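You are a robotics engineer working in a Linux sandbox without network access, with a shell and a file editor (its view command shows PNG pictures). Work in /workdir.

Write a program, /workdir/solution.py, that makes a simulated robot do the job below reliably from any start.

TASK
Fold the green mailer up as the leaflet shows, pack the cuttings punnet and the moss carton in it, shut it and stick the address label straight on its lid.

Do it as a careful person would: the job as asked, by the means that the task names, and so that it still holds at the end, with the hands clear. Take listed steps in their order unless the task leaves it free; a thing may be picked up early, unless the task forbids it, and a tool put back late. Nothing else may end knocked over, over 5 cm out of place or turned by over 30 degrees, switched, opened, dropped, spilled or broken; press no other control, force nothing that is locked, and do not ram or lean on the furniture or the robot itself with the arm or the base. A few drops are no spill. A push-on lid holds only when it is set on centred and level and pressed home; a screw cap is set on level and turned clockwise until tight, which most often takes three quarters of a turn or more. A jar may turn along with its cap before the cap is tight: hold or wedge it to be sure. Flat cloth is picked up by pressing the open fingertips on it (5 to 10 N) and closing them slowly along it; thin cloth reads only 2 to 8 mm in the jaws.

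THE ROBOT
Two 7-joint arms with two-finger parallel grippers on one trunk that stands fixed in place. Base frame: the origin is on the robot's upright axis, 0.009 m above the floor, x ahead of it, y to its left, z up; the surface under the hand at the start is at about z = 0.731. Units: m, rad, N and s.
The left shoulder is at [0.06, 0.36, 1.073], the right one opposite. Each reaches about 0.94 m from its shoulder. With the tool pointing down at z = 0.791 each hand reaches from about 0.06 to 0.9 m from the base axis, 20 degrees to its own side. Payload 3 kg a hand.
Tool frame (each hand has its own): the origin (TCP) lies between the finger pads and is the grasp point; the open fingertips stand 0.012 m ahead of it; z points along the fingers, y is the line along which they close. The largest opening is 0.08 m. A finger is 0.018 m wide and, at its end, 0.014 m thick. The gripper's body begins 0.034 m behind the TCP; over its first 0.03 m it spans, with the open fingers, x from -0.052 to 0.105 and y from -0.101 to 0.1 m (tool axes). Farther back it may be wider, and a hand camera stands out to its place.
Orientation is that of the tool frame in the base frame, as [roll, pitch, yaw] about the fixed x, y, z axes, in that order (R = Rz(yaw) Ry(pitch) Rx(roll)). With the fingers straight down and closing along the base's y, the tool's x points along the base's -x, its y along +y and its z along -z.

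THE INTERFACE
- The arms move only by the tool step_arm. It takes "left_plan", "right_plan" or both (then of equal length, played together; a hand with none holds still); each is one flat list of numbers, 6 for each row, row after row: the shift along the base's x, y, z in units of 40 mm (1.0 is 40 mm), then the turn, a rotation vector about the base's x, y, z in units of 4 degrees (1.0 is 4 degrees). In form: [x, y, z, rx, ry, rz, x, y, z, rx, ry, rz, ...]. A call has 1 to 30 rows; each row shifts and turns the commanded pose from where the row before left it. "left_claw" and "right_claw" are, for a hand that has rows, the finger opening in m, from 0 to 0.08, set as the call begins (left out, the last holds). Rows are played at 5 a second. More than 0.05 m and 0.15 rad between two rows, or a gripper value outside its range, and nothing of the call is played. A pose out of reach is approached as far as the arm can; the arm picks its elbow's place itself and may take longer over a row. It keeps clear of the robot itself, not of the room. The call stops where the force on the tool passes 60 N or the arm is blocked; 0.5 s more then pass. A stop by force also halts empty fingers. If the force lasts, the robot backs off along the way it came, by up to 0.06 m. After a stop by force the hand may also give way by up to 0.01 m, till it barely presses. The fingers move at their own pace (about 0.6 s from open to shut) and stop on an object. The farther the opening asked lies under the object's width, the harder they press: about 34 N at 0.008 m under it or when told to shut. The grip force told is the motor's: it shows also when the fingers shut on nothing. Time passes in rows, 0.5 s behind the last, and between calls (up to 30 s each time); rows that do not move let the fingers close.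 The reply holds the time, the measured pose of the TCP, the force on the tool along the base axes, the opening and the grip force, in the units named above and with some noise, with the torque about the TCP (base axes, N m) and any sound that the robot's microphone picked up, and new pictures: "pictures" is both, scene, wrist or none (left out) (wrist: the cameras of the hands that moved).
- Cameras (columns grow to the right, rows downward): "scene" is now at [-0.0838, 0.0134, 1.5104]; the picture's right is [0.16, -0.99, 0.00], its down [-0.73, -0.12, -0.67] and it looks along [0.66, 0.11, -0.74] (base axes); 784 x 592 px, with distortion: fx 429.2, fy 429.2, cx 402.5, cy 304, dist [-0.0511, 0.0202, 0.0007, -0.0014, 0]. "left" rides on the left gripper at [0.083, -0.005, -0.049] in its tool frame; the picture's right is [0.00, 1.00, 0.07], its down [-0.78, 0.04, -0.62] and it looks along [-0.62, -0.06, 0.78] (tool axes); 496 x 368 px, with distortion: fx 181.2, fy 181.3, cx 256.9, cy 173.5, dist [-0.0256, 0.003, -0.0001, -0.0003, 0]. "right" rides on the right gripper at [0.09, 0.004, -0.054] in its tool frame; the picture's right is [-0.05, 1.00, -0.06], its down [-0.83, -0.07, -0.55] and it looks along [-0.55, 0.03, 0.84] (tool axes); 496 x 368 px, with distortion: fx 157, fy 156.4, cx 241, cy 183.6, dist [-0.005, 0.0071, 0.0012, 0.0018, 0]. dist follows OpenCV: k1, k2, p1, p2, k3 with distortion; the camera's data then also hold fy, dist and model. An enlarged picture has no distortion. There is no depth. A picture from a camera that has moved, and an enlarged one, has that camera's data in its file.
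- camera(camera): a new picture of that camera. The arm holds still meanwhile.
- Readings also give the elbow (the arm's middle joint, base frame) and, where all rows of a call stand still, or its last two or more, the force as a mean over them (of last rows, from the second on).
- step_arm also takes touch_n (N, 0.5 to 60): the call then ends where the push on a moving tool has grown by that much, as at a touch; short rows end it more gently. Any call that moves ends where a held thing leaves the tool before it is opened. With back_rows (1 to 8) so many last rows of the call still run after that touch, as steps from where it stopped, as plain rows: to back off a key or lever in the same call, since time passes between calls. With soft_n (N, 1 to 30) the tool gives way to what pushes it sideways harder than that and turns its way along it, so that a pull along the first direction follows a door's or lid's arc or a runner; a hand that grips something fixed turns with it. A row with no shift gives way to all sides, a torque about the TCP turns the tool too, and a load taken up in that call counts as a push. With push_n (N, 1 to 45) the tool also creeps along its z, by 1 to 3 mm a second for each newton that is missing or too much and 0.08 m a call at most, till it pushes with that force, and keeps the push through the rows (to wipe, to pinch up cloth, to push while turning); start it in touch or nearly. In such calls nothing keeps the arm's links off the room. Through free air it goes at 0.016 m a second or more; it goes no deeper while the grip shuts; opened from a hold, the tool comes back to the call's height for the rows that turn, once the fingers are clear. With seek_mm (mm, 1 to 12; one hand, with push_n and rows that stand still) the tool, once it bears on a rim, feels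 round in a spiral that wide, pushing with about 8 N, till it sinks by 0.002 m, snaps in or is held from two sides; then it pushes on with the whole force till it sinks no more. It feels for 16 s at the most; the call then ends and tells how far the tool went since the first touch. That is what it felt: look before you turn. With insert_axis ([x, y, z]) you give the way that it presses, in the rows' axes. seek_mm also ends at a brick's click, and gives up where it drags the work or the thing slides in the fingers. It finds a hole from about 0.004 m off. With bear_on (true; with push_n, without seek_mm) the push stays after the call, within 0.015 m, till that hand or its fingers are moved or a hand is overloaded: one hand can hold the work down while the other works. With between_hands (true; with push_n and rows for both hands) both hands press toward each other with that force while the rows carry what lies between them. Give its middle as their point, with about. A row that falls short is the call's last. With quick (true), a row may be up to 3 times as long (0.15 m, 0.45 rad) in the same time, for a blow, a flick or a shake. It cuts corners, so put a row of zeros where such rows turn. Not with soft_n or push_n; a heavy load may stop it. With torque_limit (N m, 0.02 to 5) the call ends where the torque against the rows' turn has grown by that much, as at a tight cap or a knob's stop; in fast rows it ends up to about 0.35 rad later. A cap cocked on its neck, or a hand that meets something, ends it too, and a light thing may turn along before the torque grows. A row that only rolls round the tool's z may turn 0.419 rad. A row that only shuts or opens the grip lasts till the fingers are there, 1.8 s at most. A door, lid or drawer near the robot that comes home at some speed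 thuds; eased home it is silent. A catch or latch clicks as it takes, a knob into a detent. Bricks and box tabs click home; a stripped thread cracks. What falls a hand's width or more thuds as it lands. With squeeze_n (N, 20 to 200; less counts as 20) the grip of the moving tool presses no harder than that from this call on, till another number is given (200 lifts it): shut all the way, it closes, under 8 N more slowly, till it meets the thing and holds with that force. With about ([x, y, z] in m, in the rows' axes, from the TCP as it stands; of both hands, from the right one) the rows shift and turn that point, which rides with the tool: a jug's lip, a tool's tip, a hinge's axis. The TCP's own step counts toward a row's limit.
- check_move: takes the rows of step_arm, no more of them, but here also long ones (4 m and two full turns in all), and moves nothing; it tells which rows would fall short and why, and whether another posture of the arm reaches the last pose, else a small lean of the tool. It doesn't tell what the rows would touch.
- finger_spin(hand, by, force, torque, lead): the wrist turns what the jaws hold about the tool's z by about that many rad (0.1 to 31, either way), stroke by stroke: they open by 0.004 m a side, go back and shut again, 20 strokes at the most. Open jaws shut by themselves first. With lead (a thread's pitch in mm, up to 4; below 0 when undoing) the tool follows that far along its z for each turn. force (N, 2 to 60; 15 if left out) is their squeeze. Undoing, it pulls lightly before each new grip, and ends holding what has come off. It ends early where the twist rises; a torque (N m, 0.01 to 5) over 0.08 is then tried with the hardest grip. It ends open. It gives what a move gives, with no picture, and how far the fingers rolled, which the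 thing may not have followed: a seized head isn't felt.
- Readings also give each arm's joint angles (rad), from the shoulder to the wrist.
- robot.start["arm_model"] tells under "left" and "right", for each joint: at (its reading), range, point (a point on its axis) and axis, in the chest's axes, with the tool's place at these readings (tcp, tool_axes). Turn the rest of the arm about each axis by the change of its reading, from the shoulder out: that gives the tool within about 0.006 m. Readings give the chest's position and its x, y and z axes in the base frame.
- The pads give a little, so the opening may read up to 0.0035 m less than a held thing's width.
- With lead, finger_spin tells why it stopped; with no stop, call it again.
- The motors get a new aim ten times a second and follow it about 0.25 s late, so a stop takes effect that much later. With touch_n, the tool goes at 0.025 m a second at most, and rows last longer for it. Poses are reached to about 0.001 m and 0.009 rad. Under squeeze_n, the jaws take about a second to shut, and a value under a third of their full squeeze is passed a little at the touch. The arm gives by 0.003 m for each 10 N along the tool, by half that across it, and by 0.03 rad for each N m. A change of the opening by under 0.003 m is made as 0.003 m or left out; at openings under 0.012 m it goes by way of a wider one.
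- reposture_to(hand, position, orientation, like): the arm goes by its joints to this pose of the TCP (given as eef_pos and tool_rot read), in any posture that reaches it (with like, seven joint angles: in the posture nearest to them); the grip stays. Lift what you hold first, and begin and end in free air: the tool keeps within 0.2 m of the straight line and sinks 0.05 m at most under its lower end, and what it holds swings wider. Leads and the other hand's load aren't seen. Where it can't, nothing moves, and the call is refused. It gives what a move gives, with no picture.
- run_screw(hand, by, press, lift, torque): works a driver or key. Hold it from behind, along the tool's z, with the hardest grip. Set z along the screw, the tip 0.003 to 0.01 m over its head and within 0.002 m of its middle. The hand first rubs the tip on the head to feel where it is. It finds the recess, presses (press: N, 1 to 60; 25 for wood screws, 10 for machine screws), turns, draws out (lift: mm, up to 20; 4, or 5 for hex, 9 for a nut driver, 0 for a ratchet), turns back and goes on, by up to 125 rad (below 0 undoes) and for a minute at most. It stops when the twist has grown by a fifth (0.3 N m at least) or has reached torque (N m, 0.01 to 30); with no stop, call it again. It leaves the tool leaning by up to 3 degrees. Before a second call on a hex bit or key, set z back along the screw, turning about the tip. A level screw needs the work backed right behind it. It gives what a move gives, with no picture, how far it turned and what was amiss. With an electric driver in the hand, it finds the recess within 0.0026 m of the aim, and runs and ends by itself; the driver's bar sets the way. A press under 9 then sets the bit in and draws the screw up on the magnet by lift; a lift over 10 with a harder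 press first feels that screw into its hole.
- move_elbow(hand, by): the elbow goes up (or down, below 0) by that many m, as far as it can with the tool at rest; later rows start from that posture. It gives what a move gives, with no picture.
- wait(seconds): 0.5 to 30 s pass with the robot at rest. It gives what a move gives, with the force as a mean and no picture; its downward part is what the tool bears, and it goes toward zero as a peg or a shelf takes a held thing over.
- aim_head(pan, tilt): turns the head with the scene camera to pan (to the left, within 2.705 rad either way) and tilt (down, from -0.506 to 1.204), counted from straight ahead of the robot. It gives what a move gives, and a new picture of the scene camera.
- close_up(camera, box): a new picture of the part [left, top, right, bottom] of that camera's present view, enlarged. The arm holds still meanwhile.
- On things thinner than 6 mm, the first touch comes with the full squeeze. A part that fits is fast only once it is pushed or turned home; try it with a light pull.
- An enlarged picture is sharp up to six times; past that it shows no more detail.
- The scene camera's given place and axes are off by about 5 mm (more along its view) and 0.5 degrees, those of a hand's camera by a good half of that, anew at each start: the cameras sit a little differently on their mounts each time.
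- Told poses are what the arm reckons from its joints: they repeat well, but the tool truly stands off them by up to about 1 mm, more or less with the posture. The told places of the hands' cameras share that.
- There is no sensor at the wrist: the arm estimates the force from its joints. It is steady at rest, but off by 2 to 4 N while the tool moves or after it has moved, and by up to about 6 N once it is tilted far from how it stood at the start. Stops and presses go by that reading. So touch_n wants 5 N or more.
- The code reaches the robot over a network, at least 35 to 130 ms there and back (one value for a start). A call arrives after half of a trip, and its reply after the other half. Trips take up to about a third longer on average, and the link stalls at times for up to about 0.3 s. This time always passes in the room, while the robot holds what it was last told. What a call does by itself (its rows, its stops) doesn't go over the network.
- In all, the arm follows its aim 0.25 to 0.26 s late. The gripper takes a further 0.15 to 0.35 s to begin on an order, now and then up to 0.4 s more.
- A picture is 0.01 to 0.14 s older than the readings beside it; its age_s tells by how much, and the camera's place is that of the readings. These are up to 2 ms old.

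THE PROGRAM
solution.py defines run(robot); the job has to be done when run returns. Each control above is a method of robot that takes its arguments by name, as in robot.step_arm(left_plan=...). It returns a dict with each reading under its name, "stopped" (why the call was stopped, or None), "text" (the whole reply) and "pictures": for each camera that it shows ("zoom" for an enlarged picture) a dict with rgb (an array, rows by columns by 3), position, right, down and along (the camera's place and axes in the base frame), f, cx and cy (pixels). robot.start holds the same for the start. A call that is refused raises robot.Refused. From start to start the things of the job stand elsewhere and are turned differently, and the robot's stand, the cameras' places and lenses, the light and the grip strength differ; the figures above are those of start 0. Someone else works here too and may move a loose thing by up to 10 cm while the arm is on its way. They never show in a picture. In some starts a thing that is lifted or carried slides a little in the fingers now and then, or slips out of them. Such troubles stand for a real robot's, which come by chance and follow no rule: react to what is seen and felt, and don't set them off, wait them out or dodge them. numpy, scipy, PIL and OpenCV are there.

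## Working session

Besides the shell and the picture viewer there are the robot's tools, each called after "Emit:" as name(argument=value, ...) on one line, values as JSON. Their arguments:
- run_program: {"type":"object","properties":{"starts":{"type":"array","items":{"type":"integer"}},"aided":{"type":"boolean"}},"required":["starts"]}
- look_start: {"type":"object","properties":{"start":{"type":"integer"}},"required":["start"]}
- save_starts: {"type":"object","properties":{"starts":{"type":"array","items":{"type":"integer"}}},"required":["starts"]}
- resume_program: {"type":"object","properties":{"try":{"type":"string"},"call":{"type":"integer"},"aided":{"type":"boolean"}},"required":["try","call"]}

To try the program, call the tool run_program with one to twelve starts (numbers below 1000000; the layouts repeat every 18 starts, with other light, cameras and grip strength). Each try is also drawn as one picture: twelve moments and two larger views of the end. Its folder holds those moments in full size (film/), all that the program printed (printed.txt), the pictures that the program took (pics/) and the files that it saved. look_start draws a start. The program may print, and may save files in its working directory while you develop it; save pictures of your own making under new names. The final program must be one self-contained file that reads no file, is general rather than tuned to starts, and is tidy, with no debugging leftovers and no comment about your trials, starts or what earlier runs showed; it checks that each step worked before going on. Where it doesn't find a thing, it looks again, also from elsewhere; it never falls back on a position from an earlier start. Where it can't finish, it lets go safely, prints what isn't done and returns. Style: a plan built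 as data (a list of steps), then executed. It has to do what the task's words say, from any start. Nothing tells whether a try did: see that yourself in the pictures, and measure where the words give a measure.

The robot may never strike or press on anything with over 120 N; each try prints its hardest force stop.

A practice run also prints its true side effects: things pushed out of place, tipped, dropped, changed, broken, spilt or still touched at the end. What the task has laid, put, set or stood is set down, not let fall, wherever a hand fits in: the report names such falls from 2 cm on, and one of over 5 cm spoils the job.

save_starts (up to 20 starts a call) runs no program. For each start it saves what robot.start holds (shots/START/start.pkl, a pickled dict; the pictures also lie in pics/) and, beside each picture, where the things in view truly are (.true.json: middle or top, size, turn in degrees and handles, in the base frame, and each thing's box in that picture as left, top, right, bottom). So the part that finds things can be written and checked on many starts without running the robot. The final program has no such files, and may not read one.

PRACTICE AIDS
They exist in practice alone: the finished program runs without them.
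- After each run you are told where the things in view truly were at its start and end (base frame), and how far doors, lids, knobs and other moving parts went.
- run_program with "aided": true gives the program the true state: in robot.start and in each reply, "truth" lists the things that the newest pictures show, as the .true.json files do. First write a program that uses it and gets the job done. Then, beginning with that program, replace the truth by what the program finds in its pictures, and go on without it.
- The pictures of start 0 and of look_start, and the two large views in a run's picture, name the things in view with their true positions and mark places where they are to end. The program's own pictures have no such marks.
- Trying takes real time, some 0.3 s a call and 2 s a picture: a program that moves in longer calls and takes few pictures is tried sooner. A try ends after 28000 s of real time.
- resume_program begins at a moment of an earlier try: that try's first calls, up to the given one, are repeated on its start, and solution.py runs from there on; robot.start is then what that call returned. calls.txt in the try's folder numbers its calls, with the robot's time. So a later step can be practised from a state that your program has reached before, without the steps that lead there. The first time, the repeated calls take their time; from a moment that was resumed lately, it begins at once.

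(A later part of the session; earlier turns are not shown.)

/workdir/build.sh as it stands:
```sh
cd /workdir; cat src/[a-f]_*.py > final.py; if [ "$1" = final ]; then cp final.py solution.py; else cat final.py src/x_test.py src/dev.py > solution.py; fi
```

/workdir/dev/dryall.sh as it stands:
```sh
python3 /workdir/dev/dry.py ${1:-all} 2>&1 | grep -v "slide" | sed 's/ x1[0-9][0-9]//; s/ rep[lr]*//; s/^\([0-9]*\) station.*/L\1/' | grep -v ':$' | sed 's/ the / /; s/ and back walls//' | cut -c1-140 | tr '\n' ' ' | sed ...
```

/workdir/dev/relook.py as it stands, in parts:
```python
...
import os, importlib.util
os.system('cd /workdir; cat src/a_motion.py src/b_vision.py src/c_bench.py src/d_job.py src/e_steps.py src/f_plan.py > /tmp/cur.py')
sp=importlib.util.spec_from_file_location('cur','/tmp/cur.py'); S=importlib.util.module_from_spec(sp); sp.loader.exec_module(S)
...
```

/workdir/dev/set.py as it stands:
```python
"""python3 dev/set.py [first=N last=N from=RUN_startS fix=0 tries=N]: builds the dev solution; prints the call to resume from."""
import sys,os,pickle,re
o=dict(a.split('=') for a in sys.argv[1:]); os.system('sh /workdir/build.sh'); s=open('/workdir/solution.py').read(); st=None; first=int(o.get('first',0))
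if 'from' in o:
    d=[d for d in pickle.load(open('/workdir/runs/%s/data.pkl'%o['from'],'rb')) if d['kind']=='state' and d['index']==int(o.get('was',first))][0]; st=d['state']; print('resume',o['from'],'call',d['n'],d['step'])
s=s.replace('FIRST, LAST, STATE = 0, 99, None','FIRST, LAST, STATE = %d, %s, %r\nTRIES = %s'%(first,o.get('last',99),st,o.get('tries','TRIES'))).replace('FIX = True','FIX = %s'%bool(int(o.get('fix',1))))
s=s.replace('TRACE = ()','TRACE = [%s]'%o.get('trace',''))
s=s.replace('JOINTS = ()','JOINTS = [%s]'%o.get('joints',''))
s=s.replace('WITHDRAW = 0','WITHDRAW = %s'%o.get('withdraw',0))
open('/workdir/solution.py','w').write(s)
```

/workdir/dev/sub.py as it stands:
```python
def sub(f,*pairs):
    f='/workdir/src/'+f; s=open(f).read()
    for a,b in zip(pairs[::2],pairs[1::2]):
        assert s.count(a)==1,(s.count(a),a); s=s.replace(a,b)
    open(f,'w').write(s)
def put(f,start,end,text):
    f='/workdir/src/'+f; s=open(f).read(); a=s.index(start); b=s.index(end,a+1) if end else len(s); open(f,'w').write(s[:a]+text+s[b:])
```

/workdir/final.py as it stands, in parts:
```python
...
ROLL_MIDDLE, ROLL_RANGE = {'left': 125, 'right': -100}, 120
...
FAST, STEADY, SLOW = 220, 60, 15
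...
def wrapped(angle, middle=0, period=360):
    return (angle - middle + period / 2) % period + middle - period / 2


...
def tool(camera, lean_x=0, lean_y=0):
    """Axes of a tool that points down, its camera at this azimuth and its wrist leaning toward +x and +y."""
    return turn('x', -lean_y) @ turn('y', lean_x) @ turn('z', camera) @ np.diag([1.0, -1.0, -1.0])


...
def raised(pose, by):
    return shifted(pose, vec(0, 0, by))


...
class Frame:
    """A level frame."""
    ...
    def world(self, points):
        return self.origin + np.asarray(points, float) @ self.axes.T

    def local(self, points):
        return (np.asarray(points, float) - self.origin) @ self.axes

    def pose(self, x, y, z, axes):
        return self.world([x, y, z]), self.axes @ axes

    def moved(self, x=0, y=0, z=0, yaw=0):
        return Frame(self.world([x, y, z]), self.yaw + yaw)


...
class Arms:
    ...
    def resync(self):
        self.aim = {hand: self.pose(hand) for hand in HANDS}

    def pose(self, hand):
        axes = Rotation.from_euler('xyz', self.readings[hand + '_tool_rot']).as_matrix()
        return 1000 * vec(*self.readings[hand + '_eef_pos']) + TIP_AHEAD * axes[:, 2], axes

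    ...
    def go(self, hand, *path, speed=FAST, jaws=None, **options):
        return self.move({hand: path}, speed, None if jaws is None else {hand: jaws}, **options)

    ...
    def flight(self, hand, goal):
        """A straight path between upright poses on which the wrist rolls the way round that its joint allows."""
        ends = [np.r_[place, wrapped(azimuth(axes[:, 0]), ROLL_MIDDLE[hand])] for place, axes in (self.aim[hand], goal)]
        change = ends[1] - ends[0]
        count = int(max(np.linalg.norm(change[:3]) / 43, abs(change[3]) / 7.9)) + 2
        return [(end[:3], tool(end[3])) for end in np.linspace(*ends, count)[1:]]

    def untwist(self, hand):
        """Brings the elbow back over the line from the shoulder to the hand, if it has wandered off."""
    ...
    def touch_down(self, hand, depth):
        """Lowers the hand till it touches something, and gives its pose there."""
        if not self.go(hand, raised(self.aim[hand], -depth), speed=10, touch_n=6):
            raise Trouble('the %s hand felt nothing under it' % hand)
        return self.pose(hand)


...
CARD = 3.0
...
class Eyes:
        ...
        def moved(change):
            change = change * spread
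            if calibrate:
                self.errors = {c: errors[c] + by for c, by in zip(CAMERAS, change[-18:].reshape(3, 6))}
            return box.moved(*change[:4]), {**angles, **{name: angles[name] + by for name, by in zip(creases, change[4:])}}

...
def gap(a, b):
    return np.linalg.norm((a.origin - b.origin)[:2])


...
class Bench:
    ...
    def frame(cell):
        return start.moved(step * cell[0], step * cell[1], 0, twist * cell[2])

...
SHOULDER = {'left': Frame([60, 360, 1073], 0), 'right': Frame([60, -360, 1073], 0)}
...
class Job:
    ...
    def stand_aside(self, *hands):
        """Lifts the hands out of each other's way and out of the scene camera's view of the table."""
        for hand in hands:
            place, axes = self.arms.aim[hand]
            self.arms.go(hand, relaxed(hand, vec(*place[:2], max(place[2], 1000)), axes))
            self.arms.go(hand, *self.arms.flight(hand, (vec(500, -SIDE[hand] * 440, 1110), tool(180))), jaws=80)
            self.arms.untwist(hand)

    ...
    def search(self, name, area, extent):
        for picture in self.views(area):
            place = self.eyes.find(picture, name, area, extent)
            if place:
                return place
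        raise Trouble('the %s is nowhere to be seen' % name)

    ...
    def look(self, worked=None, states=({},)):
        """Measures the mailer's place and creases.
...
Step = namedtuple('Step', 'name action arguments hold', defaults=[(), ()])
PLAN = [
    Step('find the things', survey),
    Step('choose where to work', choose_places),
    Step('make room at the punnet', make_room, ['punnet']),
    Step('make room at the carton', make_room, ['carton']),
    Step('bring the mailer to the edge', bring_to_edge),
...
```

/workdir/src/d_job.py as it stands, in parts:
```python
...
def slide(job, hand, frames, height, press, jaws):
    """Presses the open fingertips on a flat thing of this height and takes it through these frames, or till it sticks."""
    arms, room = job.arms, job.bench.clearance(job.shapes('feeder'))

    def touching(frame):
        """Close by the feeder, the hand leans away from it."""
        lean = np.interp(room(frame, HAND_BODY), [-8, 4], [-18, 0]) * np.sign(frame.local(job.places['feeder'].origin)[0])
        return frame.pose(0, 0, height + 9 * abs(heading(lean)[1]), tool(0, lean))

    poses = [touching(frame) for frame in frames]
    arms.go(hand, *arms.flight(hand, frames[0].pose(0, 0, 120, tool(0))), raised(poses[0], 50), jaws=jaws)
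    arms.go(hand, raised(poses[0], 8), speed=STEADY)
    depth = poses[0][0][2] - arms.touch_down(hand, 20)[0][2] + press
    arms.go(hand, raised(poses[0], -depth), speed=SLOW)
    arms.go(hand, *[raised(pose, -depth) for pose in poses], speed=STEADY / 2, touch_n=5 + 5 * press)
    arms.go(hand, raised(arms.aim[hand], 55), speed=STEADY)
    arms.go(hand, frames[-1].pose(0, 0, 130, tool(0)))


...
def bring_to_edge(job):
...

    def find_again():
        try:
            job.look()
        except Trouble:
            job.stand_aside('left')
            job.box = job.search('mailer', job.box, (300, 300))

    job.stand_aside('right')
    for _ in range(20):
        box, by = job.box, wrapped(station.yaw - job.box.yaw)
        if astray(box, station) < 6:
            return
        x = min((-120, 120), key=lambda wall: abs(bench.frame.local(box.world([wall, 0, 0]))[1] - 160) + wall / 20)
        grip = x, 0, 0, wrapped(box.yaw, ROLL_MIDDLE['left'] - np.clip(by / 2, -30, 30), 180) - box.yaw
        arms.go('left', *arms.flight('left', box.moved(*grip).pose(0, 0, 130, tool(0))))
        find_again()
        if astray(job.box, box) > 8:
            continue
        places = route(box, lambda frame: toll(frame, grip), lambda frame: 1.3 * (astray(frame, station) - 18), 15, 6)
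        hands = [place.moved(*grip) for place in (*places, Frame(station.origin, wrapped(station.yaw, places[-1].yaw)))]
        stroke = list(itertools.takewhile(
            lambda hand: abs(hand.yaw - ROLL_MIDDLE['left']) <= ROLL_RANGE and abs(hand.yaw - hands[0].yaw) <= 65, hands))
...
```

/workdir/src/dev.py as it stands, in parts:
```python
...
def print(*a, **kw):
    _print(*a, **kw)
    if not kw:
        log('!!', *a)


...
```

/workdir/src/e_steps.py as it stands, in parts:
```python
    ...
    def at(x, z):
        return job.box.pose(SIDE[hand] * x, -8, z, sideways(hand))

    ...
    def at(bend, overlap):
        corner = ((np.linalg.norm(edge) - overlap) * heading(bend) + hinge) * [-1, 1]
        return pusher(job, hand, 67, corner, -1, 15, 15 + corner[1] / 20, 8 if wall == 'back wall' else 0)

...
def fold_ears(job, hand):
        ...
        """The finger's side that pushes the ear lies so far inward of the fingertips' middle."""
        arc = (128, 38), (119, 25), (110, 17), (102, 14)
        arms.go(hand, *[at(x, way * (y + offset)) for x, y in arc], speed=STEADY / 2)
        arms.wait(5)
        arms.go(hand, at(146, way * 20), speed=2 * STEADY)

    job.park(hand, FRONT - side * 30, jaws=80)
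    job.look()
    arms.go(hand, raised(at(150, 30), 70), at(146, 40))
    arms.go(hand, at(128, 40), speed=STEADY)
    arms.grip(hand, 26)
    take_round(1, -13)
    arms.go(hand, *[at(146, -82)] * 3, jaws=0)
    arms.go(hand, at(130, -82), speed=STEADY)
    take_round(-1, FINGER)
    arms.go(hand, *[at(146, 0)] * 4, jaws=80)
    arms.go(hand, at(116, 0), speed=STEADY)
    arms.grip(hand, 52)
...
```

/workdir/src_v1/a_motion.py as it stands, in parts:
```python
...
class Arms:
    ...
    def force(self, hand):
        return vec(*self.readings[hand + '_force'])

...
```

```bash
cd /workdir && cat > src/x_test.py <<'E'

def test_slides(job):
    arms = job.arms
    arms.resync()
    job.box = Frame([416.24, 354.56, 748.4], -77.3)
    home = job.box
    for x, press, speed, per in ((-120, 6, 30, 6), (-120, 6, 30, 2), (-120, 6, 15, 1), (120, 6, 30, 6), (120, 6, 15, 1), (-120, 4, 15, 1)):
        for goal in (job.station, home):
            box = job.box
            grip = x, 0, 0, wrapped(box.yaw, ROLL_MIDDLE['left'], 180) - box.yaw
            a, b = box.moved(*grip), goal.moved(*grip)
            n = int(abs(b.yaw - a.yaw) / per) + 2
            frames = [Frame(a.origin + t * (b.origin - a.origin), a.yaw + t * (b.yaw - a.yaw)) for t in np.linspace(0, 1, n)]
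            poses = [f.pose(0, 0, CARD, tool(0)) for f in frames]
            hand = 'left'
            arms.go(hand, *arms.flight(hand, frames[0].pose(0, 0, 120, tool(0))), raised(poses[0], 50), jaws=72)
            arms.go(hand, raised(poses[0], 8), speed=STEADY)
            depth = poses[0][0][2] - arms.touch_down(hand, 20)[0][2] + press
            arms.go(hand, raised(poses[0], -depth), speed=SLOW)
            f0 = arms.force(hand).round(); q0 = np.round(arms.readings['left_joint angles'], 2)
            try:
                r = arms.go(hand, *[raised(pose, -depth) for pose in poses], speed=speed, touch_n=25)
            except Trouble as t:
                r = str(t)[:90]
            f1 = arms.force(hand).round(); m1 = np.round(arms.readings['left_moment'], 2)
            arms.go(hand, raised(arms.aim[hand], 55), speed=STEADY)
            arms.go(hand, frames[-1].pose(0, 0, 130, tool(0)))
            job.box = Frame((box.origin + goal.origin) / 2, (box.yaw + goal.yaw) / 2)
            job.look()
            print(x, press, speed, per, 'depth %.1f' % depth, f0, f1, m1, r, 'asked %.1f got %.1f' % (goal.yaw - box.yaw, job.box.yaw - box.yaw), q0, flush=True)

PLAN[4] = Step('test', test_slides)
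E
python3 dev/set.py first=4 last=4 from=062_start140 tries=1
```

```text
resume 062_start140 call 44 bring the mailer to the edge
```

Emit:
resume_program(try="062_start140", call=64)

```text
start 140: the program ran to its end; ended at 236 s after 126 calls; force stops 0; side effects: none; picture: runs/071_start140/film.png
truly, at the start (base frame, m): green mailer middle [0.447, 0.318, 0.749], turned -45.0 degrees; cuttings punnet middle [0.58, -0.101, 0.758], turned -164.0 degrees; green mailer inside top [0.45, 0.321, 0.75], turned -45.0 degrees; moss carton middle [0.454, 0.01, 0.756], turned 116.0 degrees; address label middle [0.554, 0.048, 0.823], turned -90.0 degrees; green mailer front wall middle [0.389, 0.259, 0.749], turned to 0.0 degrees (shut 90.0, open 0.0); label feeder middle [0.599, 0.048, 0.785], turned -90.0 degrees; green mailer back wall middle [0.505, 0.377, 0.749], turned to -0.0 degrees (shut 90.0, open 0.0); green mailer left outer wall middle [0.362, 0.403, 0.749], turned to -0.0 degrees (shut 90.0, open 0.0); green mailer left front ear middle [0.313, 0.336, 0.749], turned to -0.0 degrees (shut 90.0, open 0.0); green mailer right outer wall middle [0.532, 0.234, 0.749], turned to -0.0 degrees (shut 90.0, open 0.0); green mailer right front ear middle [0.466, 0.185, 0.749], turned to -0.0 degrees (shut 90.0, open 0.0); green mailer left back ear middle [0.428, 0.452, 0.749], turned to 0.0 degrees (shut 90.0, open 0.0); green mailer left wall top middle [0.337, 0.427, 0.749], turned to -0.0 degrees (shut 90.0, open 0.0); green mailer right back ear middle [0.581, 0.301, 0.749], turned to 0.0 degrees (shut 90.0, open 0.0); green mailer right wall top middle [0.557, 0.209, 0.749], turned to -0.0 degrees (shut 90.0, open 0.0)
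truly, at the end (base frame, m): green mailer middle [0.417, 0.355, 0.749], turned -79.0 degrees; cuttings punnet middle [0.566, -0.115, 0.758], turned -155.0 degrees; green mailer inside top [0.421, 0.355, 0.751], turned -79.0 degrees; moss carton middle [0.427, 0.024, 0.756], turned 129.0 degrees; address label middle [0.554, 0.048, 0.823], turned -90.0 degrees; clear pane middle [0.562, -0.347, 0.803], turned -115.0 degrees; clear pane middle [0.529, -0.331, 0.803], turned -115.0 degrees; clear pane middle [0.599, -0.363, 0.803], turned -115.0 degrees; clear pane middle [0.628, -0.377, 0.803], turned -115.0 degrees; green mailer left back ear middle [0.477, 0.475, 0.749], turned to 0.0 degrees (shut 90.0, open 0.0); green mailer back wall middle [0.498, 0.37, 0.749], turned to -0.0 degrees (shut 90.0, open 0.0); green mailer left lid wing middle [0.56, 0.483, 0.749], turned to 0.0 degrees (shut 90.0, open 0.0); pane holder middle [0.581, -0.355, 0.76], turned -115.0 degrees; green mailer lid middle [0.578, 0.385, 0.749], turned to 0.0 degrees (shut 90.0, open 0.0); corner post middle [0.728, -0.404, 0.814], turned -94.0 degrees; green mailer left outer wall middle [0.395, 0.473, 0.749], turned to -0.0 degrees (shut 90.0, open 0.0)
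truly, parts that move: green mailer front wall turns from 90 (shut) to 0 (open) degrees: 0 at the start, 0 to 0 on the way, 0 at the end; green mailer back wall turns from 90 (shut) to 0 (open) degrees: -0 at the start, -0 to -0 on the way, -0 at the end; green mailer left outer wall turns from 90 (shut) to 0 (open) degrees: -0 at the start, -0 to -0 on the way, -0 at the end; green mailer left front ear turns from 90 (shut) to 0 (open) degrees: -0 at the start, -0 to 0.1 on the way, 0.1 at the end; green mailer right outer wall turns from 90 (shut) to 0 (open) degrees: -0 at the start, -0 to -0 on the way, 0 at the end; green mailer right front ear turns from 90 (shut) to 0 (open) degrees: -0 at the start, -0 to -0 on the way, 0 at the end; green mailer left back ear turns from 90 (shut) to 0 (open) degrees: 0 at the start, 0 to 0 on the way, 0 at the end; green mailer left wall top turns from 90 (shut) to 0 (open) degrees: -0 at the start, -0 to 0.4 on the way, 0.4 at the end
-120 6 30 6 depth 6.1 [-4. -1. 18.] [ 1. -0.  1.] [ 0.04 -0.04  0.18] True asked -10.3 got -3.0 [-0.44  0.3   0.04  2.82 -0.29  0.03 -1.47]
-120 6 30 6 depth 6.3 [-3.  2. 17.] [ 3.  6. 15.] [ 0.    0.2  -0.24] False asked 3.0 got 2.3 [-0.46  0.3   0.04  2.8  -0.36  0.04 -1.47]
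-120 6 30 2 depth 6.1 [-5. -1. 18.] [-0. -1.  2.] [ 0.09 -0.03  0.03] True asked -9.6 got -6.1 [-0.45  0.3   0.03  2.81 -0.4   0.04 -1.38]
-120 6 30 2 depth 6.1 [-1. -0. 17.] [ 6.  4. 16.] [-0.1   0.3  -0.27] False asked 6.8 got 5.5 [-0.57  0.32  0.11  2.77 -0.55  0.07 -1.39]
-120 6 15 1 depth 6.3 [-4. -1. 21.] [0. 0. 0.] [-0.1   0.15 -0.08] True asked -8.9 got -6.2 [-0.6   0.31  0.11  2.78 -0.65  0.06 -1.21]
-120 6 15 1 depth 6.2 [-6.  3. 21.] [ 6.  2. 20.] [ 0.06  0.33 -0.19] False asked 7.5 got 6.3 [-0.71  0.33  0.21  2.74 -0.75  0.1  -1.25]
120 6 30 6 depth 6.3 [-3.  4. 18.] [ 8. -4. 18.] [0.12 0.38 0.29] False asked -9.1 got -6.7 [-0.38  0.44  0.51  2.59 -0.94  0.26 -0.36]
120 6 30 6 depth 6.1 [ 0.  2. 22.] [-1.  1.  1.] [-0.16 -0.14  0.09] True asked 7.9 got 3.5 [-0.3   0.4   0.42  2.65 -0.9   0.2  -0.49]
120 6 15 1 depth 6.4 [-7.  6. 22.] [ 9. -4. 16.] [0.25 0.3  0.17] False asked -6.0 got -5.2 [-0.34  0.42  0.46  2.62 -0.93  0.23 -0.42]
120 6 15 1 depth 6.2 [-2.  3. 18.] [-1.  1.  1.] [-0.06 -0.12 -0.04] True asked 9.5 got 5.2 [-0.4   0.42  0.51  2.64 -1.01  0.24 -0.45]
-120 4 15 1 depth 4.3 [ 1. -1. 13.] [-6. -2. 11.] [-0.11 -0.15  0.14] False asked -6.0 got -5.3 [-0.73  0.33  0.21  2.75 -0.8   0.1  -1.16]
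-120 4 15 1 depth 4.2 [-2. -2. 14.] [ 4.  2. 13.] [ 0.22  0.39 -0.12] False asked 9.6 got 7.3 [-0.78  0.34  0.26  2.72 -0.81  0.12 -1.24]
The mailer is folded, packed, shut and labelled.
```

```bash
cd /workdir && python3 - <<'E'
s=open('src/x_test.py').read()
s=s.replace("home = job.box","home = Frame([447.18, 317.59, 748.4], -50)")
s=s.replace("((-120, 6, 30, 6), (-120, 6, 30, 2), (-120, 6, 15, 1), (120, 6, 30, 6), (120, 6, 15, 1), (-120, 4, 15, 1))","((-120, 4, 30, 6), (120, 4, 30, 6), (-120, 3, 30, 6), (120, 3, 30, 6), (-120, 2, 30, 6), (120, 2, 30, 6), (-120, 4, 30, 2), (120, 4, 30, 2))")
s=s.replace("for goal in (job.station, home)","for goal in (home, job.station)")
s=s.replace("job.box = Frame((box.origin + goal.origin) / 2, (box.yaw + goal.yaw) / 2)\n            job.look()","""job.box = goal
            try:
                job.look()
            except Trouble:
                job.stand_aside('left'); job.box = job.search('mailer', job.box, (300, 300))
            arms.untwist('left')""")
open('src/x_test.py','w').write(s)
E
python3 dev/set.py first=4 last=4 from=062_start140 tries=1
```

```text
resume 062_start140 call 44 bring the mailer to the edge
```

Emit:
resume_program(try="062_start140", call=64)

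```text
start 140: the program ran to its end; ended at 309 s after 165 calls; force stops 1, the hardest at 67 N; side effects: none; picture: runs/072_start140/film.png
truly, at the start (base frame, m): green mailer middle [0.447, 0.318, 0.749], turned -45.0 degrees; cuttings punnet middle [0.58, -0.101, 0.758], turned -164.0 degrees; green mailer inside top [0.45, 0.321, 0.75], turned -45.0 degrees; moss carton middle [0.454, 0.01, 0.756], turned 116.0 degrees; address label middle [0.554, 0.048, 0.823], turned -90.0 degrees; green mailer front wall middle [0.389, 0.259, 0.749], turned to 0.0 degrees (shut 90.0, open 0.0); label feeder middle [0.599, 0.048, 0.785], turned -90.0 degrees; green mailer back wall middle [0.505, 0.377, 0.749], turned to -0.0 degrees (shut 90.0, open 0.0); green mailer left outer wall middle [0.362, 0.403, 0.749], turned to -0.0 degrees (shut 90.0, open 0.0); green mailer left front ear middle [0.313, 0.336, 0.749], turned to -0.0 degrees (shut 90.0, open 0.0); green mailer right outer wall middle [0.532, 0.234, 0.749], turned to -0.0 degrees (shut 90.0, open 0.0); green mailer right front ear middle [0.466, 0.185, 0.749], turned to -0.0 degrees (shut 90.0, open 0.0); green mailer left back ear middle [0.428, 0.452, 0.749], turned to 0.0 degrees (shut 90.0, open 0.0); green mailer left wall top middle [0.337, 0.427, 0.749], turned to -0.0 degrees (shut 90.0, open 0.0); green mailer right back ear middle [0.581, 0.301, 0.749], turned to 0.0 degrees (shut 90.0, open 0.0); green mailer right wall top middle [0.557, 0.209, 0.749], turned to -0.0 degrees (shut 90.0, open 0.0)
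truly, at the end (base frame, m): green mailer middle [0.416, 0.357, 0.749], turned -80.0 degrees; cuttings punnet middle [0.566, -0.115, 0.758], turned -155.0 degrees; green mailer inside top [0.42, 0.358, 0.751], turned -80.0 degrees; moss carton middle [0.427, 0.024, 0.756], turned 129.0 degrees; address label middle [0.554, 0.048, 0.823], turned -90.0 degrees; clear pane middle [0.562, -0.347, 0.803], turned -115.0 degrees; clear pane middle [0.529, -0.331, 0.803], turned -115.0 degrees; clear pane middle [0.599, -0.363, 0.803], turned -115.0 degrees; clear pane middle [0.628, -0.377, 0.803], turned -115.0 degrees; green mailer left back ear middle [0.477, 0.478, 0.749], turned to 0.0 degrees (shut 90.0, open 0.0); green mailer back wall middle [0.497, 0.372, 0.749], turned to -0.0 degrees (shut 90.0, open 0.0); green mailer left lid wing middle [0.559, 0.485, 0.749], turned to 0.0 degrees (shut 90.0, open 0.0); pane holder middle [0.581, -0.355, 0.76], turned -115.0 degrees; green mailer lid middle [0.577, 0.387, 0.749], turned to 0.0 degrees (shut 90.0, open 0.0); corner post middle [0.728, -0.404, 0.814], turned -94.0 degrees; green mailer left outer wall middle [0.394, 0.475, 0.749], turned to 0.0 degrees (shut 90.0, open 0.0)
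truly, parts that move: green mailer front wall turns from 90 (shut) to 0 (open) degrees: 0 at the start, 0 to 0 on the way, 0 at the end; green mailer back wall turns from 90 (shut) to 0 (open) degrees: -0 at the start, -0 to -0 on the way, -0 at the end; green mailer left outer wall turns from 90 (shut) to 0 (open) degrees: -0 at the start, -0 to -0 on the way, 0 at the end; green mailer left front ear turns from 90 (shut) to 0 (open) degrees: -0 at the start, -0 to 0.1 on the way, 0.1 at the end; green mailer right outer wall turns from 90 (shut) to 0 (open) degrees: -0 at the start, -0 to -0 on the way, 0 at the end; green mailer right front ear turns from 90 (shut) to 0 (open) degrees: -0 at the start, -0 to -0 on the way, 0 at the end; green mailer left back ear turns from 90 (shut) to 0 (open) degrees: 0 at the start, 0 to 0 on the way, 0 at the end; green mailer left wall top turns from 90 (shut) to 0 (open) degrees: -0 at the start, -0 to 0.6 on the way, 0.6 at the end
-120 4 30 6 depth 4.3 [-6. -2. 12.] [ 1. -1.  0.] [ 0.06 -0.02  0.02] True asked 27.3 got 11.7 [-0.45  0.3   0.04  2.82 -0.28  0.03 -1.47]
-120 4 30 6 depth 4.2 [-2.  2. 12.] [0. 1. 1.] [-0.02  0.02  0.08] True asked -22.0 got -6.1 [-0.26  0.28  0.    2.87 -0.04 -0.   -1.36]
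120 4 30 6 depth 3.9 [-1.  1. 11.] [ 0.  1. -1.] [-0.19 -0.01 -0.02] True asked 21.7 got 5.0 [ 0.01  0.4   0.22  2.58 -0.47  0.2  -0.58]
120 4 30 6 depth 4.0 [-5.  1. 12.] [ 6. -5.  8.] [-0.01  0.25  0.17] False asked -20.8 got -13.9 [ 0.03  0.42  0.21  2.54 -0.41  0.21 -0.54]
-120 3 30 6 depth 3.0 [0. 3. 7.] [-1.  0. -0.] [-0.15 -0.19 -0.02] True asked 30.7 got 9.9 [-0.44  0.3   0.04  2.79 -0.28  0.04 -1.53]
-120 3 30 6 depth 3.4 [-3. -0.  8.] [ 1. -1.  6.] [0.13 0.33 0.08] True asked -16.8 got -1.9 [-0.31  0.29  0.02  2.84 -0.1   0.01 -1.43]
120 3 30 6 depth 3.1 [-3. -1.  8.] [-6.  0.  9.] [-0.15 -0.24 -0.17] False asked 22.7 got 12.4 [-0.02  0.4   0.24  2.57 -0.5   0.2  -0.58]
120 3 30 6 depth 3.1 [-3.  1.  8.] [ 4. -1.  6.] [-0.06 -0.09 -0.04] False asked -27.3 got -17.7 [ 0.03  0.45  0.22  2.47 -0.39  0.25 -0.45]
-120 2 30 6 depth 2.2 [ 0. -4.  4.] [-1.  3.  4.] [ 0.07  0.09 -0.01] False asked 28.0 got 12.2 [-0.44  0.29  0.03  2.82 -0.35  0.02 -1.42]
-120 2 30 6 depth 2.2 [-3.  1.  5.] [-1.  0.  1.] [ 0.05 -0.2   0.01] True asked -21.8 got -2.1 [-0.23  0.27  0.    2.89  0.03 -0.02 -1.4 ]
120 2 30 6 depth 2.1 [2. 1. 6.] [-5. -1.  7.] [ 0.   -0.16 -0.05] False asked 17.9 got 8.1 [ 0.09  0.4   0.17  2.55 -0.35  0.2  -0.59]
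120 2 30 6 depth 2.0 [ 0. -0.  5.] [ 4. -2.  4.] [0.08 0.21 0.02] False asked -27.8 got -15.8 [ 0.12  0.44  0.15  2.48 -0.28  0.24 -0.52]
-120 4 30 2 depth 4.2 [-0. -3. 11.] [-1. -0.  1.] [-0.01 -0.11 -0.07] True asked 25.6 got 7.6 [-0.37  0.29  0.    2.84 -0.22  0.01 -1.47]
-120 4 30 2 depth 4.0 [ 0. -2. 13.] [-0. -1.  0.] [ 0.04 -0.15  0.04] stopped in row 8 (left hand): the force on the tool passed its limit at 67 N (the readings asked -19.6 got -5.2 [-0.29  0.28  0.    2.87 -0.06 -0.01 -1.41]
120 4 30 2 depth 4.0 [-3.  2. 12.] [-7.  1. 12.] [ 0.01 -0.11 -0.13] False asked 23.2 got 14.8 [-0.02  0.4   0.24  2.59 -0.52  0.19 -0.57]
120 4 30 2 depth 4.1 [ 2. -4.  8.] [ 5. -3. 10.] [ 0.14 -0.09  0.02] False asked -29.2 got -21.2 [ 0.03  0.45  0.22  2.47 -0.39  0.25 -0.41]
The mailer is folded, packed, shut and labelled.
```

```bash
cd /workdir && : > src/x_test.py; cat dev/dry.py
```

```text
"""Kinematics-only run of the whole plan: reach, joint margins, arm spacing, hand-to-feeder room. python3 dev/dry.py 0,1,2 [v]"""
import sys,os,pickle,time; sys.path[:0]=['/workdir','/workdir/dev']
os.environ['OPENBLAS_NUM_THREADS']='1'; os.system('sh /workdir/build.sh')
import sim; from sim import Arm,A,HP,Rot,rod,truth0
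import final as S; from final import *
from multiprocessing import Pool
cv2.setNumThreads(1)
BN=pickle.load(open('/workdir/dev/benches.pkl','rb'))
def dense(v):
    v=A(v,float); return np.unique(np.vstack([a+(v-a)*t for a in v for t in(0,.17,.33,.5)]).round(),axis=0)
PTS={k:dense(v) for k,v in HP.items()}; ALL=np.vstack(list(PTS.values())); WHO=sum(([k]*len(v) for k,v in PTS.items()),[])
def boxd(f,p,lo,hi):
    q=f.local(p); d=np.maximum(A(lo)-q,q-A(hi)); d=np.linalg.norm(np.maximum(d,0),axis=1)+np.minimum(d.max(1),0); return round(d.min()),WHO[d.argmin()]
class Dry:
    Refused=sim.Refused
    def __init__(s,n):
        st=s.st=pickle.load(open(f'/workdir/shots/{n}/start.pkl','rb')); s.clutter,tb,th=BN[n]; s.tb=Frame(*tb); s.th={k.replace('label','feeder'):Frame(*v) for k,v in th.items()}
        s.clutter[:262,:243]=0; s.clutter[:196,243:380]=0
        s.arm={h:Arm(st['arm_model'][h],A(st['chest position'])) for h in HANDS}; s.aim={h:(A(st[h+'_eef_pos']),Rot.from_euler('xyz',st[h+'_tool_rot']).as_matrix()) for h in HANDS}
        s.claw=dict.fromkeys(HANDS,.08); s.t=0; s.calls=0; s.step=''; s.reset(); s.start=s.reply()
    def reset(s): s.marg={}; s.near=(9,''); s.fd=(999,''); s.wall=(999,''); s.rep=[]; s.trunk=999
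    def reply(s,stopped=None):
        r={'stopped':stopped,'text':'click'*(.007 in s.claw.values()),'time_s':s.t,'left_grasp_force':0,'right_grasp_force':0}; s.calls+=1
        for h in HANDS: r.update({h+'_eef_pos':s.aim[h][0],h+'_tool_rot':Rot.from_matrix(s.aim[h][1]).as_euler('xyz'),h+'_force':[0,0,0],h+'_opening':max(s.claw[h],.044 if 'pack' in s.step else .003),h+'_joint angles':s.arm[h].q})
        return r
    def step_arm(s,left_plan=None,right_plan=None,left_claw=None,right_claw=None,touch_n=None,**kw):
        rows={h:A(p).reshape(-1,6) for h,p in zip(HANDS,(left_plan,right_plan)) if p is not None}
        for h,c in zip(HANDS,(left_claw,right_claw)):
            if c is not None: assert h in rows and 0<=c<=.08; s.claw[h]=c
        n=len(next(iter(rows.values()))); assert n<=30; s.t+=.6+n*.2
        for i in range(n):
            for h,r in rows.items():
                assert np.linalg.norm(r[i,:3])<=1.25 and np.linalg.norm(r[i,3:])<=2.14
                s.aim[h]=s.aim[h][0]+r[i,:3]*.04*(.41 if touch_n==6 else 1),spin(r[i,3:]*4)@s.aim[h][1]
                a=s.arm[h]; e=a.ik(*s.aim[h]); mg=np.minimum(a.q-a.rg[:,0],a.rg[:,1]-a.q)
                s.marg[h]=min(s.marg.get(h,(9,0)),(round(float(mg.min() if e<.002 else -e),3),int(mg.argmin())+1))
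                p=1000*s.aim[h][0]+ALL@s.aim[h][1].T
                s.fd=min(s.fd,boxd(s.th['feeder'],p,(-60,-14,0),(60,104,75)),boxd(s.th['feeder'],p,(-26,-38,70),(26,0,76)))
                s.wall=min(s.wall,boxd(s.tb,p,(-900,505,0),(2000,900,900)),boxd(s.tb,p,(460,330,0),(1400,900,140)),boxd(s.tb,p,(460,380,0),(1400,900,285)))
                s.trunk=min(s.trunk,p[:,0].min())
            cl,cr=(s.arm[h].caps() for h in HANDS)
            pl,pr=(A([np.linspace(v[0],v[1],7) for v in c.values()]) for c in(cl,cr)); rr=A([v[2] for v in cl.values()])
            D=np.linalg.norm(pl[:,None,:,None]-pr[None,:,None],axis=-1).min((2,3))-rr[:,None]-rr; ia,ib=np.unravel_index(D.argmin(),D.shape)
            s.near=min(s.near,(round(float(D.min()),3),list(cl)[ia]+'/'+list(cl)[ib]))
            D=np.linalg.norm(pl[:2,None,:,None]-pl[None,5:,None],axis=-1).min((2,3))-rr[:2,None]-rr[5:]; ia,ib=np.unravel_index(D.argmin(),D.shape)
            s.near=min(s.near,(round(float(D.min()),3),'own '+list(cl)[ia]+'/'+list(cl)[ib+5]))
        if os.environ.get('TR','@') in s.step:
            for h in rows:
                B=s.job.box; print('   ',h[0],B.local(1000*s.aim[h][0]).round().astype(int),(B.axes.T@-s.aim[h][1][:,2]).round(1),'cam%.0f'%azimuth(s.aim[h][1][:,0]),s.arm[h].q.round(1),s.marg[h],s.near if s.near[0]<.045 else '',s.fd if s.fd[0]<15 else '',flush=True)
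            s.reset()
        return s.reply('touch' if touch_n==6 else None)
    def wait(s,seconds): s.t+=seconds; return s.reply()
    def reposture_to(s,hand,position,orientation,like):
        a=s.arm[hand]; s.rep.append(hand[0]); a.q=np.clip(like,*a.rg.T); a.ik(*s.aim[hand],n=60); return s.reply()
REST={'front wall':[0,39,39,39,39,83],'back wall':[0,0,0,24,24,85]}
def one(n):
    r=Dry(n); job=r.job=Job(r); out=[]; rest={k:list(v) for k,v in REST.items()}
    class E:
        errors={}
        take=close_up=lambda *a,**k:None
        table=lambda *a:r.tb
        rode_along=lambda *a:False
        def find(s,p,name,area,ext,**k): return r.th[name] if ext[0]>200 else None if ext[0]==4 else area
        def fit(s,p,box,ang,lee,calibrate=False): return box,ang,1
    job.eyes=E(); job.search=lambda name,*a:r.th[name]
    def look(worked=None,*a,**k):
        if a and 'lid' in a[0][0]: job.angles.update(a[0][0])
        for c in worked or {}:
            job.angles[c]=(rest[c] or [90]).pop(0) if c in rest else 95 if 'ear' in c or 'wing' in c else job.angles[c]
    job.look=look
    def init(s,*a): s.frame,s.clutter=r.tb,r.clutter
    Bench.__init__=init; sl=slide
    def logged(job,hand,frames,*a,**k):
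        out.append('    slide %s %s'%(hand,' > '.join('%.0f,%.0f,%.0f'%(*r.tb.local(f.origin)[:2],f.yaw) for f in (frames[0],frames[len(frames)//2],frames[-1])))); sl(job,hand,frames,*a,**k)
    S.slide=logged
    if hasattr(S,'DRY'): S.DRY(job)
    for st in PLAN:
        r.step=st.name; r.reset(); t0=time.time(); job.arms.heard=''
        if st.name=='put the creased mailer in place' and 'DRIFT' in os.environ: dy,da=eval(os.environ['DRIFT']); job.box=job.box.moved(-2,dy,0,da); job.take_hold()
        try: job.take_hold(*st.hold); st.action(job,*st.arguments)
        except Trouble as e: out.append('  TROUBLE %s %s'%(st.name,e)); break
        w=[f'{h[0]}{v}' for h,v in r.marg.items() if v[0]<.06]+[f'near{r.near}']*(r.near[0]<.012)+[f'feeder{r.fd}']*(r.fd[0]<12)+[f'wall{r.wall}']*(r.wall[0]<15)+['rep'+''.join(r.rep)]*bool(r.rep)+['x%.0f'%r.trunk]*int(r.trunk<170)+['%.0fs cpu'%(time.time()-t0)]*(time.time()-t0>8)
        if w: out.append('  %s: %s'%(st.name,' '.join(w).replace("'",'').replace(', ',',')))
    return '%d station %.0f,%.0f,%.0f (%.0f) pack +%.0f (%.0f) %.0fs %d calls\n'%(n,*r.tb.local(job.station.origin)[:2],job.station.yaw-r.tb.yaw,gap(job.station,SHOULDER['right']),gap(job.station,job.packing),gap(job.packing,SHOULDER['right']),r.t,r.calls)+'\n'.join(l for l in out if len(sys.argv)>2 or 'slide ' not in l)
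if __name__=='__main__':
    for o in Pool(2,maxtasksperchild=1).imap(one,eval('[%s]'%sys.argv[1]) if sys.argv[1]!='all' else range(18)): print(o.rstrip())
```

```bash
cd /workdir && python3 - <<'E'
s=open('dev/dry.py').read()
s=s.replace("out.append('    slide %s %s'%(hand,' > '.join(","out.append('    slide %s g%.0f-%.0f %s'%(hand,min(gap(f,SHOULDER[hand]) for f in frames),max(gap(f,SHOULDER[hand]) for f in frames),' > '.join(")
s=s.replace("    for st in PLAN:\n","    for st in PLAN[:int(os.environ.get('N',99))]:\n")
open('dev/dry.py','w').write(s)
E
N=5 python3 dev/dry.py all v 2>&1 | grep -v "slide right" | cut -c1-110;  N=5 python3 dev/dry.py all v 2>&1 | grep "slide right" | awk '{print $3}' | tr '\n' ' '
```

```text
0 station 270,76,0 (753) pack +100 (690) 83s 39 calls
    slide left g407-512 117,193,142 > 214,97,172 > 262,60,202
    slide left g423-501 262,60,22 > 321,70,52 > 379,78,82
    slide left g401-490 156,165,82 > 138,113,94 > 150,76,103
1 station 220,76,0 (667) pack +0 (667) 58s 32 calls
    slide left g439-459 119,97,81 > 105,81,81 > 100,76,78
2 station 250,72,0 (850) pack +150 (732) 62s 32 calls
    slide left g390-475 146,163,121 > 124,113,103 > 130,72,99
3 station 255,76,0 (715) pack +30 (688) 62s 30 calls
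    slide left g404-451 304,98,175 > 246,79,145 > 187,74,115
    slide left g452-580 385,210,115 > 372,138,97 > 375,76,80
4 station 280,64,-2 (867) pack +140 (765) 61s 32 calls
  make room at the carton: feeder(4,block)
    slide left g426-468 196,114,125 > 162,92,107 > 160,68,101
5 station 250,64,0 (757) pack +85 (687) 101s 45 calls
  make room at the punnet: feeder(7,block) 12s cpu
    slide left g421-458 187,85,12 > 284,62,42 > 342,74,72
    slide left g415-497 113,145,72 > 128,83,84 > 130,64,90
  bring the mailer to the edge: repr
6 station 240,80,-6 (745) pack +75 (688) 67s 32 calls
  make room at the punnet: feeder(9,block)
    slide left g449-522 360,159,77 > 361,102,89 > 359,67,98
7 station 250,76,0 (770) pack +95 (690) 41s 21 calls
    slide left g523-553 154,109,77 > 139,95,77 > 130,76,80
8 station 240,76,0 (815) pack +155 (689) 80s 41 calls
    slide left g382-415 291,94,211 > 237,67,181 > 184,73,151
    slide left g382-401 184,73,151 > 131,72,121 > 120,76,94
9 station 180,80,-2 (651) pack +0 (651) 84s 41 calls
    slide left g394-461 145,163,151 > 187,78,181 > 233,71,211
    slide left g409-461 233,71,31 > 307,69,61 > 300,76,84
10 station 255,96,-8 (735) pack +60 (687) 61s 32 calls
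    slide left g362-446 200,186,86 > 155,139,92 > 136,113,95
11 station 245,76,0 (737) pack +55 (687) 46s 22 calls
    slide left g466-636 425,234,130 > 391,144,100 > 365,76,79
12 station 175,72,0 (723) pack +40 (686) 62s 30 calls
    slide left g365-456 342,109,199 > 240,77,169 > 161,71,139
    slide left g354-377 161,71,139 > 87,67,109 > 55,72,83
  bring the mailer to the edge: feeder(6,body)
13 station 250,76,0 (690) pack +5 (686) 43s 21 calls
    slide left g503-595 321,206,117 > 355,131,99 > 370,76,89
14 station 245,100,-10 (807) pack +140 (688) 79s 43 calls
  make room at the carton: feeder(9,block)
    slide left g379-491 397,188,135 > 377,117,111 > 363,79,92
15 station 185,96,-10 (766) pack +85 (688) 42s 21 calls
    slide left g365-443 322,154,77 > 303,97,77 > 303,75,86
16 station 230,76,0 (673) pack +0 (673) 65s 32 calls
  make room at the punnet: feeder(8,cam)
    slide left g471-564 69,173,65 > 93,92,83 > 110,76,86
17 station 220,76,0 (665) pack +0 (665) 60s 32 calls
  make room at the punnet: feeder(5,body)
    slide left g516-608 373,164,81 > 366,104,81 > 340,76,87
g338-358 g575-596 g647-696 g442-665 g507-558 g552-584 g375-388 g473-505 g559-581 g534-544 g460-513 g534-555 
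```

```bash
cd /workdir/dev && python3 - <<'E'
from sub import *
sub('d_job.py', """    def find_again():
""", """    def awkward(x):
        \"\"\"A wall is best pressed well inside the table, and not so near the shoulder that the wrist comes straight.\"\"\"
        wall = job.box.moved(x)
        return abs(bench.frame.local(wall.origin)[1] - 160) + x / 20 + np.clip(400 - gap(wall, SHOULDER['left']), 0, 60)

    def find_again():
""",
"""        x = min((-120, 120), key=lambda wall: abs(bench.frame.local(box.world([wall, 0, 0]))[1] - 160) + wall / 20)
""", """        x = min((-120, 120), key=awkward)
""",
"touch_n=5 + 5 * press", "touch_n=14 + 2 * press")
E
cd ..; N=5 python3 dev/dry.py all v 2>&1 | grep -v "slide right\|make room" | sed 's/ station.*//; s/slide left//' | cut -c1-70 | tr '\n' ' ' | sed 's/  */ /g'; echo; grep -n "STEP 11" -A14 runs/062_start138/log.txt | cut -c1-330
```

```text
0 g407-512 117,193,142 > 214,97,172 > 262,60,202 g423-501 262,60,22 > 321,70,52 > 379,78,82 g401-490 156,165,82 > 138,113,94 > 150,76,103 1 g439-459 119,97,81 > 105,81,81 > 100,76,78 2 g390-475 146,163,121 > 124,113,103 > 130,72,99 3 g404-451 304,98,175 > 246,79,145 > 187,74,115 g452-580 385,210,115 > 372,138,97 > 375,76,80 4 g426-468 196,114,125 > 162,92,107 > 160,68,101 5 g421-458 187,85,12 > 284,62,42 > 342,74,72 g415-497 113,145,72 > 128,83,84 > 130,64,90 bring the mailer to the edge: repr 6 g449-522 360,159,77 > 361,102,89 > 359,67,98 7 g523-553 154,109,77 > 139,95,77 > 130,76,80 8 g382-415 291,94,211 > 237,67,181 > 184,73,151 g382-401 184,73,151 > 131,72,121 > 120,76,94 9 g394-461 145,163,151 > 187,78,181 > 233,71,211 g409-461 233,71,31 > 307,69,61 > 300,76,84 10 g362-446 200,186,86 > 155,139,92 > 136,113,95 11 g466-636 425,234,130 > 391,144,100 > 365,76,79 12 g365-456 342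,109,199 > 240,77,169 > 161,71,139 g401-587 295,270,139 > 294,161,109 > 295,72,83 bring the mailer to the edge: feeder(6,body) 13 g503-595 321,206,117 > 355,131,99 > 370,76,89 14 g379-491 397,188,135 > 377,117,111 > 363,79,92 15 g365-443 322,154,77 > 303,97,77 > 303,75,86 16 g471-564 69,173,65 > 93,92,83 > 110,76,86 17 g516-608 373,164,81 > 366,104,81 > 340,76,87 
31:153 259s STEP 11 fold the right ears in | before: 0 0
32-158 265s   look 055 0.72  
33-165 283s   > right hand out of reach, approached as far as the arm can: row 3 (row 3: joint 6, 7 at its end (1 is at the shoulder); short by 0.016 m and 0.0 rad)
34-165 283s !! Could not fold the right ears in: the right hand falls short, as joint 6, 7 at its end (1 is at the shoulder)
35-185 344s   look 058 0.86  bw=85? 
36-196 364s   look 061 0.75  
37-218 422s   look 064 0.77  fw=70? bw=67? rfe=92? rbe=92? 
38-218 422s STEP 12 fold the left ears in | before: 41 4
39-229 443s   look 067 0.78  
40-250 494s   look 070 0.73  lfe=89? lbe=86? 
41-250 494s STEP 13 set the back wall upright | before: 3 24
42-255 508s STEP 14 roll the right wall in | before: 2 24
43-263 519s   look 073 0.81  bw=85? 
44-270 526s   look 076 0.75  fw=90? bw=81? 
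45-281 550s   > stopped in row 2 (right hand): the held thing left the tool; the comma
```

```bash
cd /workdir/dev && python3 - <<'E'
from sub import *
sub('e_steps.py', """    arms.go(hand, raised(at(150, 30), 70), at(146, 40))
""", """    arms.go(hand, raised(at(150, 30), 70), speed=STEADY / 2)
    arms.go(hand, at(146, 40))
""")
E
cd ..; python3 dev/set.py first=11 last=11 from=062_start138 joints=11
```

```text
resume 062_start138 call 153 fold the right ears in
```

Emit:
resume_program(try="062_start138", call=153)

```text
start 138: the program ran to its end; ended at 457 s after 73 calls; force stops 0; side effects: none; picture: runs/073_start138/film.png
truly, at the start (base frame, m): green mailer middle [0.545, 0.142, 0.74], turned 19.0 degrees; cuttings punnet middle [0.349, -0.137, 0.75], turned -64.0 degrees; green mailer inside top [0.544, 0.146, 0.742], turned 19.0 degrees; moss carton middle [0.497, -0.303, 0.747], turned 22.0 degrees; address label middle [0.483, -0.06, 0.814], turned -102.0 degrees; mailer leaflet middle [0.684, -0.268, 0.88], turned -97.0 degrees; green mailer back wall middle [0.517, 0.22, 0.74], turned to -0.0 degrees (shut 90.0, open 0.0); green mailer left back ear middle [0.417, 0.183, 0.74], turned to 0.0 degrees (shut 90.0, open 0.0); green mailer left outer wall middle [0.432, 0.102, 0.74], turned to -0.0 degrees (shut 90.0, open 0.0); green mailer lid middle [0.491, 0.297, 0.74], turned to -0.0 degrees (shut 90.0, open 0.0); green mailer front wall middle [0.572, 0.064, 0.74], turned to 0.0 degrees (shut 90.0, open 0.0); green mailer left wall top middle [0.399, 0.091, 0.74], turned to -0.0 degrees (shut 90.0, open 0.0); green mailer right back ear middle [0.619, 0.254, 0.74], turned to 0.0 degrees (shut 90.0, open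 0.0); green mailer left lid wing middle [0.396, 0.264, 0.74], turned to 0.0 degrees (shut 90.0, open 0.0); green mailer left front ear middle [0.471, 0.029, 0.74], turned to -0.0 degrees (shut 90.0, open 0.0); green mailer right outer wall middle [0.658, 0.182, 0.74], turned to -0.0 degrees (shut 90.0, open 0.0)
truly, at the end (base frame, m): green mailer middle [0.425, 0.271, 0.74], turned -96.0 degrees; cuttings punnet middle [0.349, -0.137, 0.75], turned -64.0 degrees; green mailer inside top [0.429, 0.27, 0.742], turned -96.0 degrees; moss carton middle [0.497, -0.303, 0.747], turned 22.0 degrees; address label middle [0.483, -0.06, 0.814], turned -102.0 degrees; green mailer tuck flap middle [0.536, 0.258, 0.921], turned to 0.4 degrees (shut 90.0, open 0.0); green mailer left lid wing middle [0.523, 0.36, 0.847], turned to 0.1 degrees (shut 90.0, open 0.0); green mailer lid middle [0.512, 0.261, 0.847], turned to 0.8 degrees (shut 90.0, open 0.0); corner post middle [0.513, -0.529, 0.807], turned -89.0 degrees; corner post middle [0.514, -0.566, 0.807], turned -89.0 degrees; clear pane middle [0.434, -0.522, 0.795], turned -76.0 degrees; clear pane middle [0.398, -0.531, 0.795], turned -76.0 degrees; corner post middle [0.514, -0.603, 0.807], turned -89.0 degrees; green mailer left back ear middle [0.501, 0.37, 0.767], turned to -9.1 degrees (shut 90.0, open 0.0); clear pane middle [0.362, -0.54, 0.795], turned -76.0 degrees; mailer leaflet middle [0.684, -0.268, 0.88], turned -97.0 degrees
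truly, parts that move: green mailer back wall turns from 90 (shut) to 0 (open) degrees: -0 at the start, -0 to 146.3 on the way, 71 at the end; green mailer left back ear turns from 90 (shut) to 0 (open) degrees: 0 at the start, -23.2 to 0.2 on the way, -9.1 at the end; green mailer left outer wall turns from 90 (shut) to 0 (open) degrees: -0 at the start, -6.4 to 2.3 on the way, -6.1 at the end; green mailer lid turns from 90 (shut) to 0 (open) degrees: -0 at the start, -0 to 2.4 on the way, 0.8 at the end; green mailer front wall turns from 90 (shut) to 0 (open) degrees: 0 at the start, 0 to 141.4 on the way, 71.6 at the end; green mailer left wall top turns from 90 (shut) to 0 (open) degrees: -0 at the start, -9.2 to 0.2 on the way, -1.2 at the end; green mailer right back ear turns from 90 (shut) to 0 (open) degrees: 0 at the start, -23.8 to 155.1 on the way, 92.2 at the end; green mailer left lid wing turns from 90 (shut) to 0 (open) degrees: 0 at the start, 0 to 0.1 on the way, 0.1 at the end
Could not fold the right ears in: the right hand falls short, as joint 6, 7 at its end (1 is at the shoulder)
The mailer is folded, packed, shut and labelled.
```

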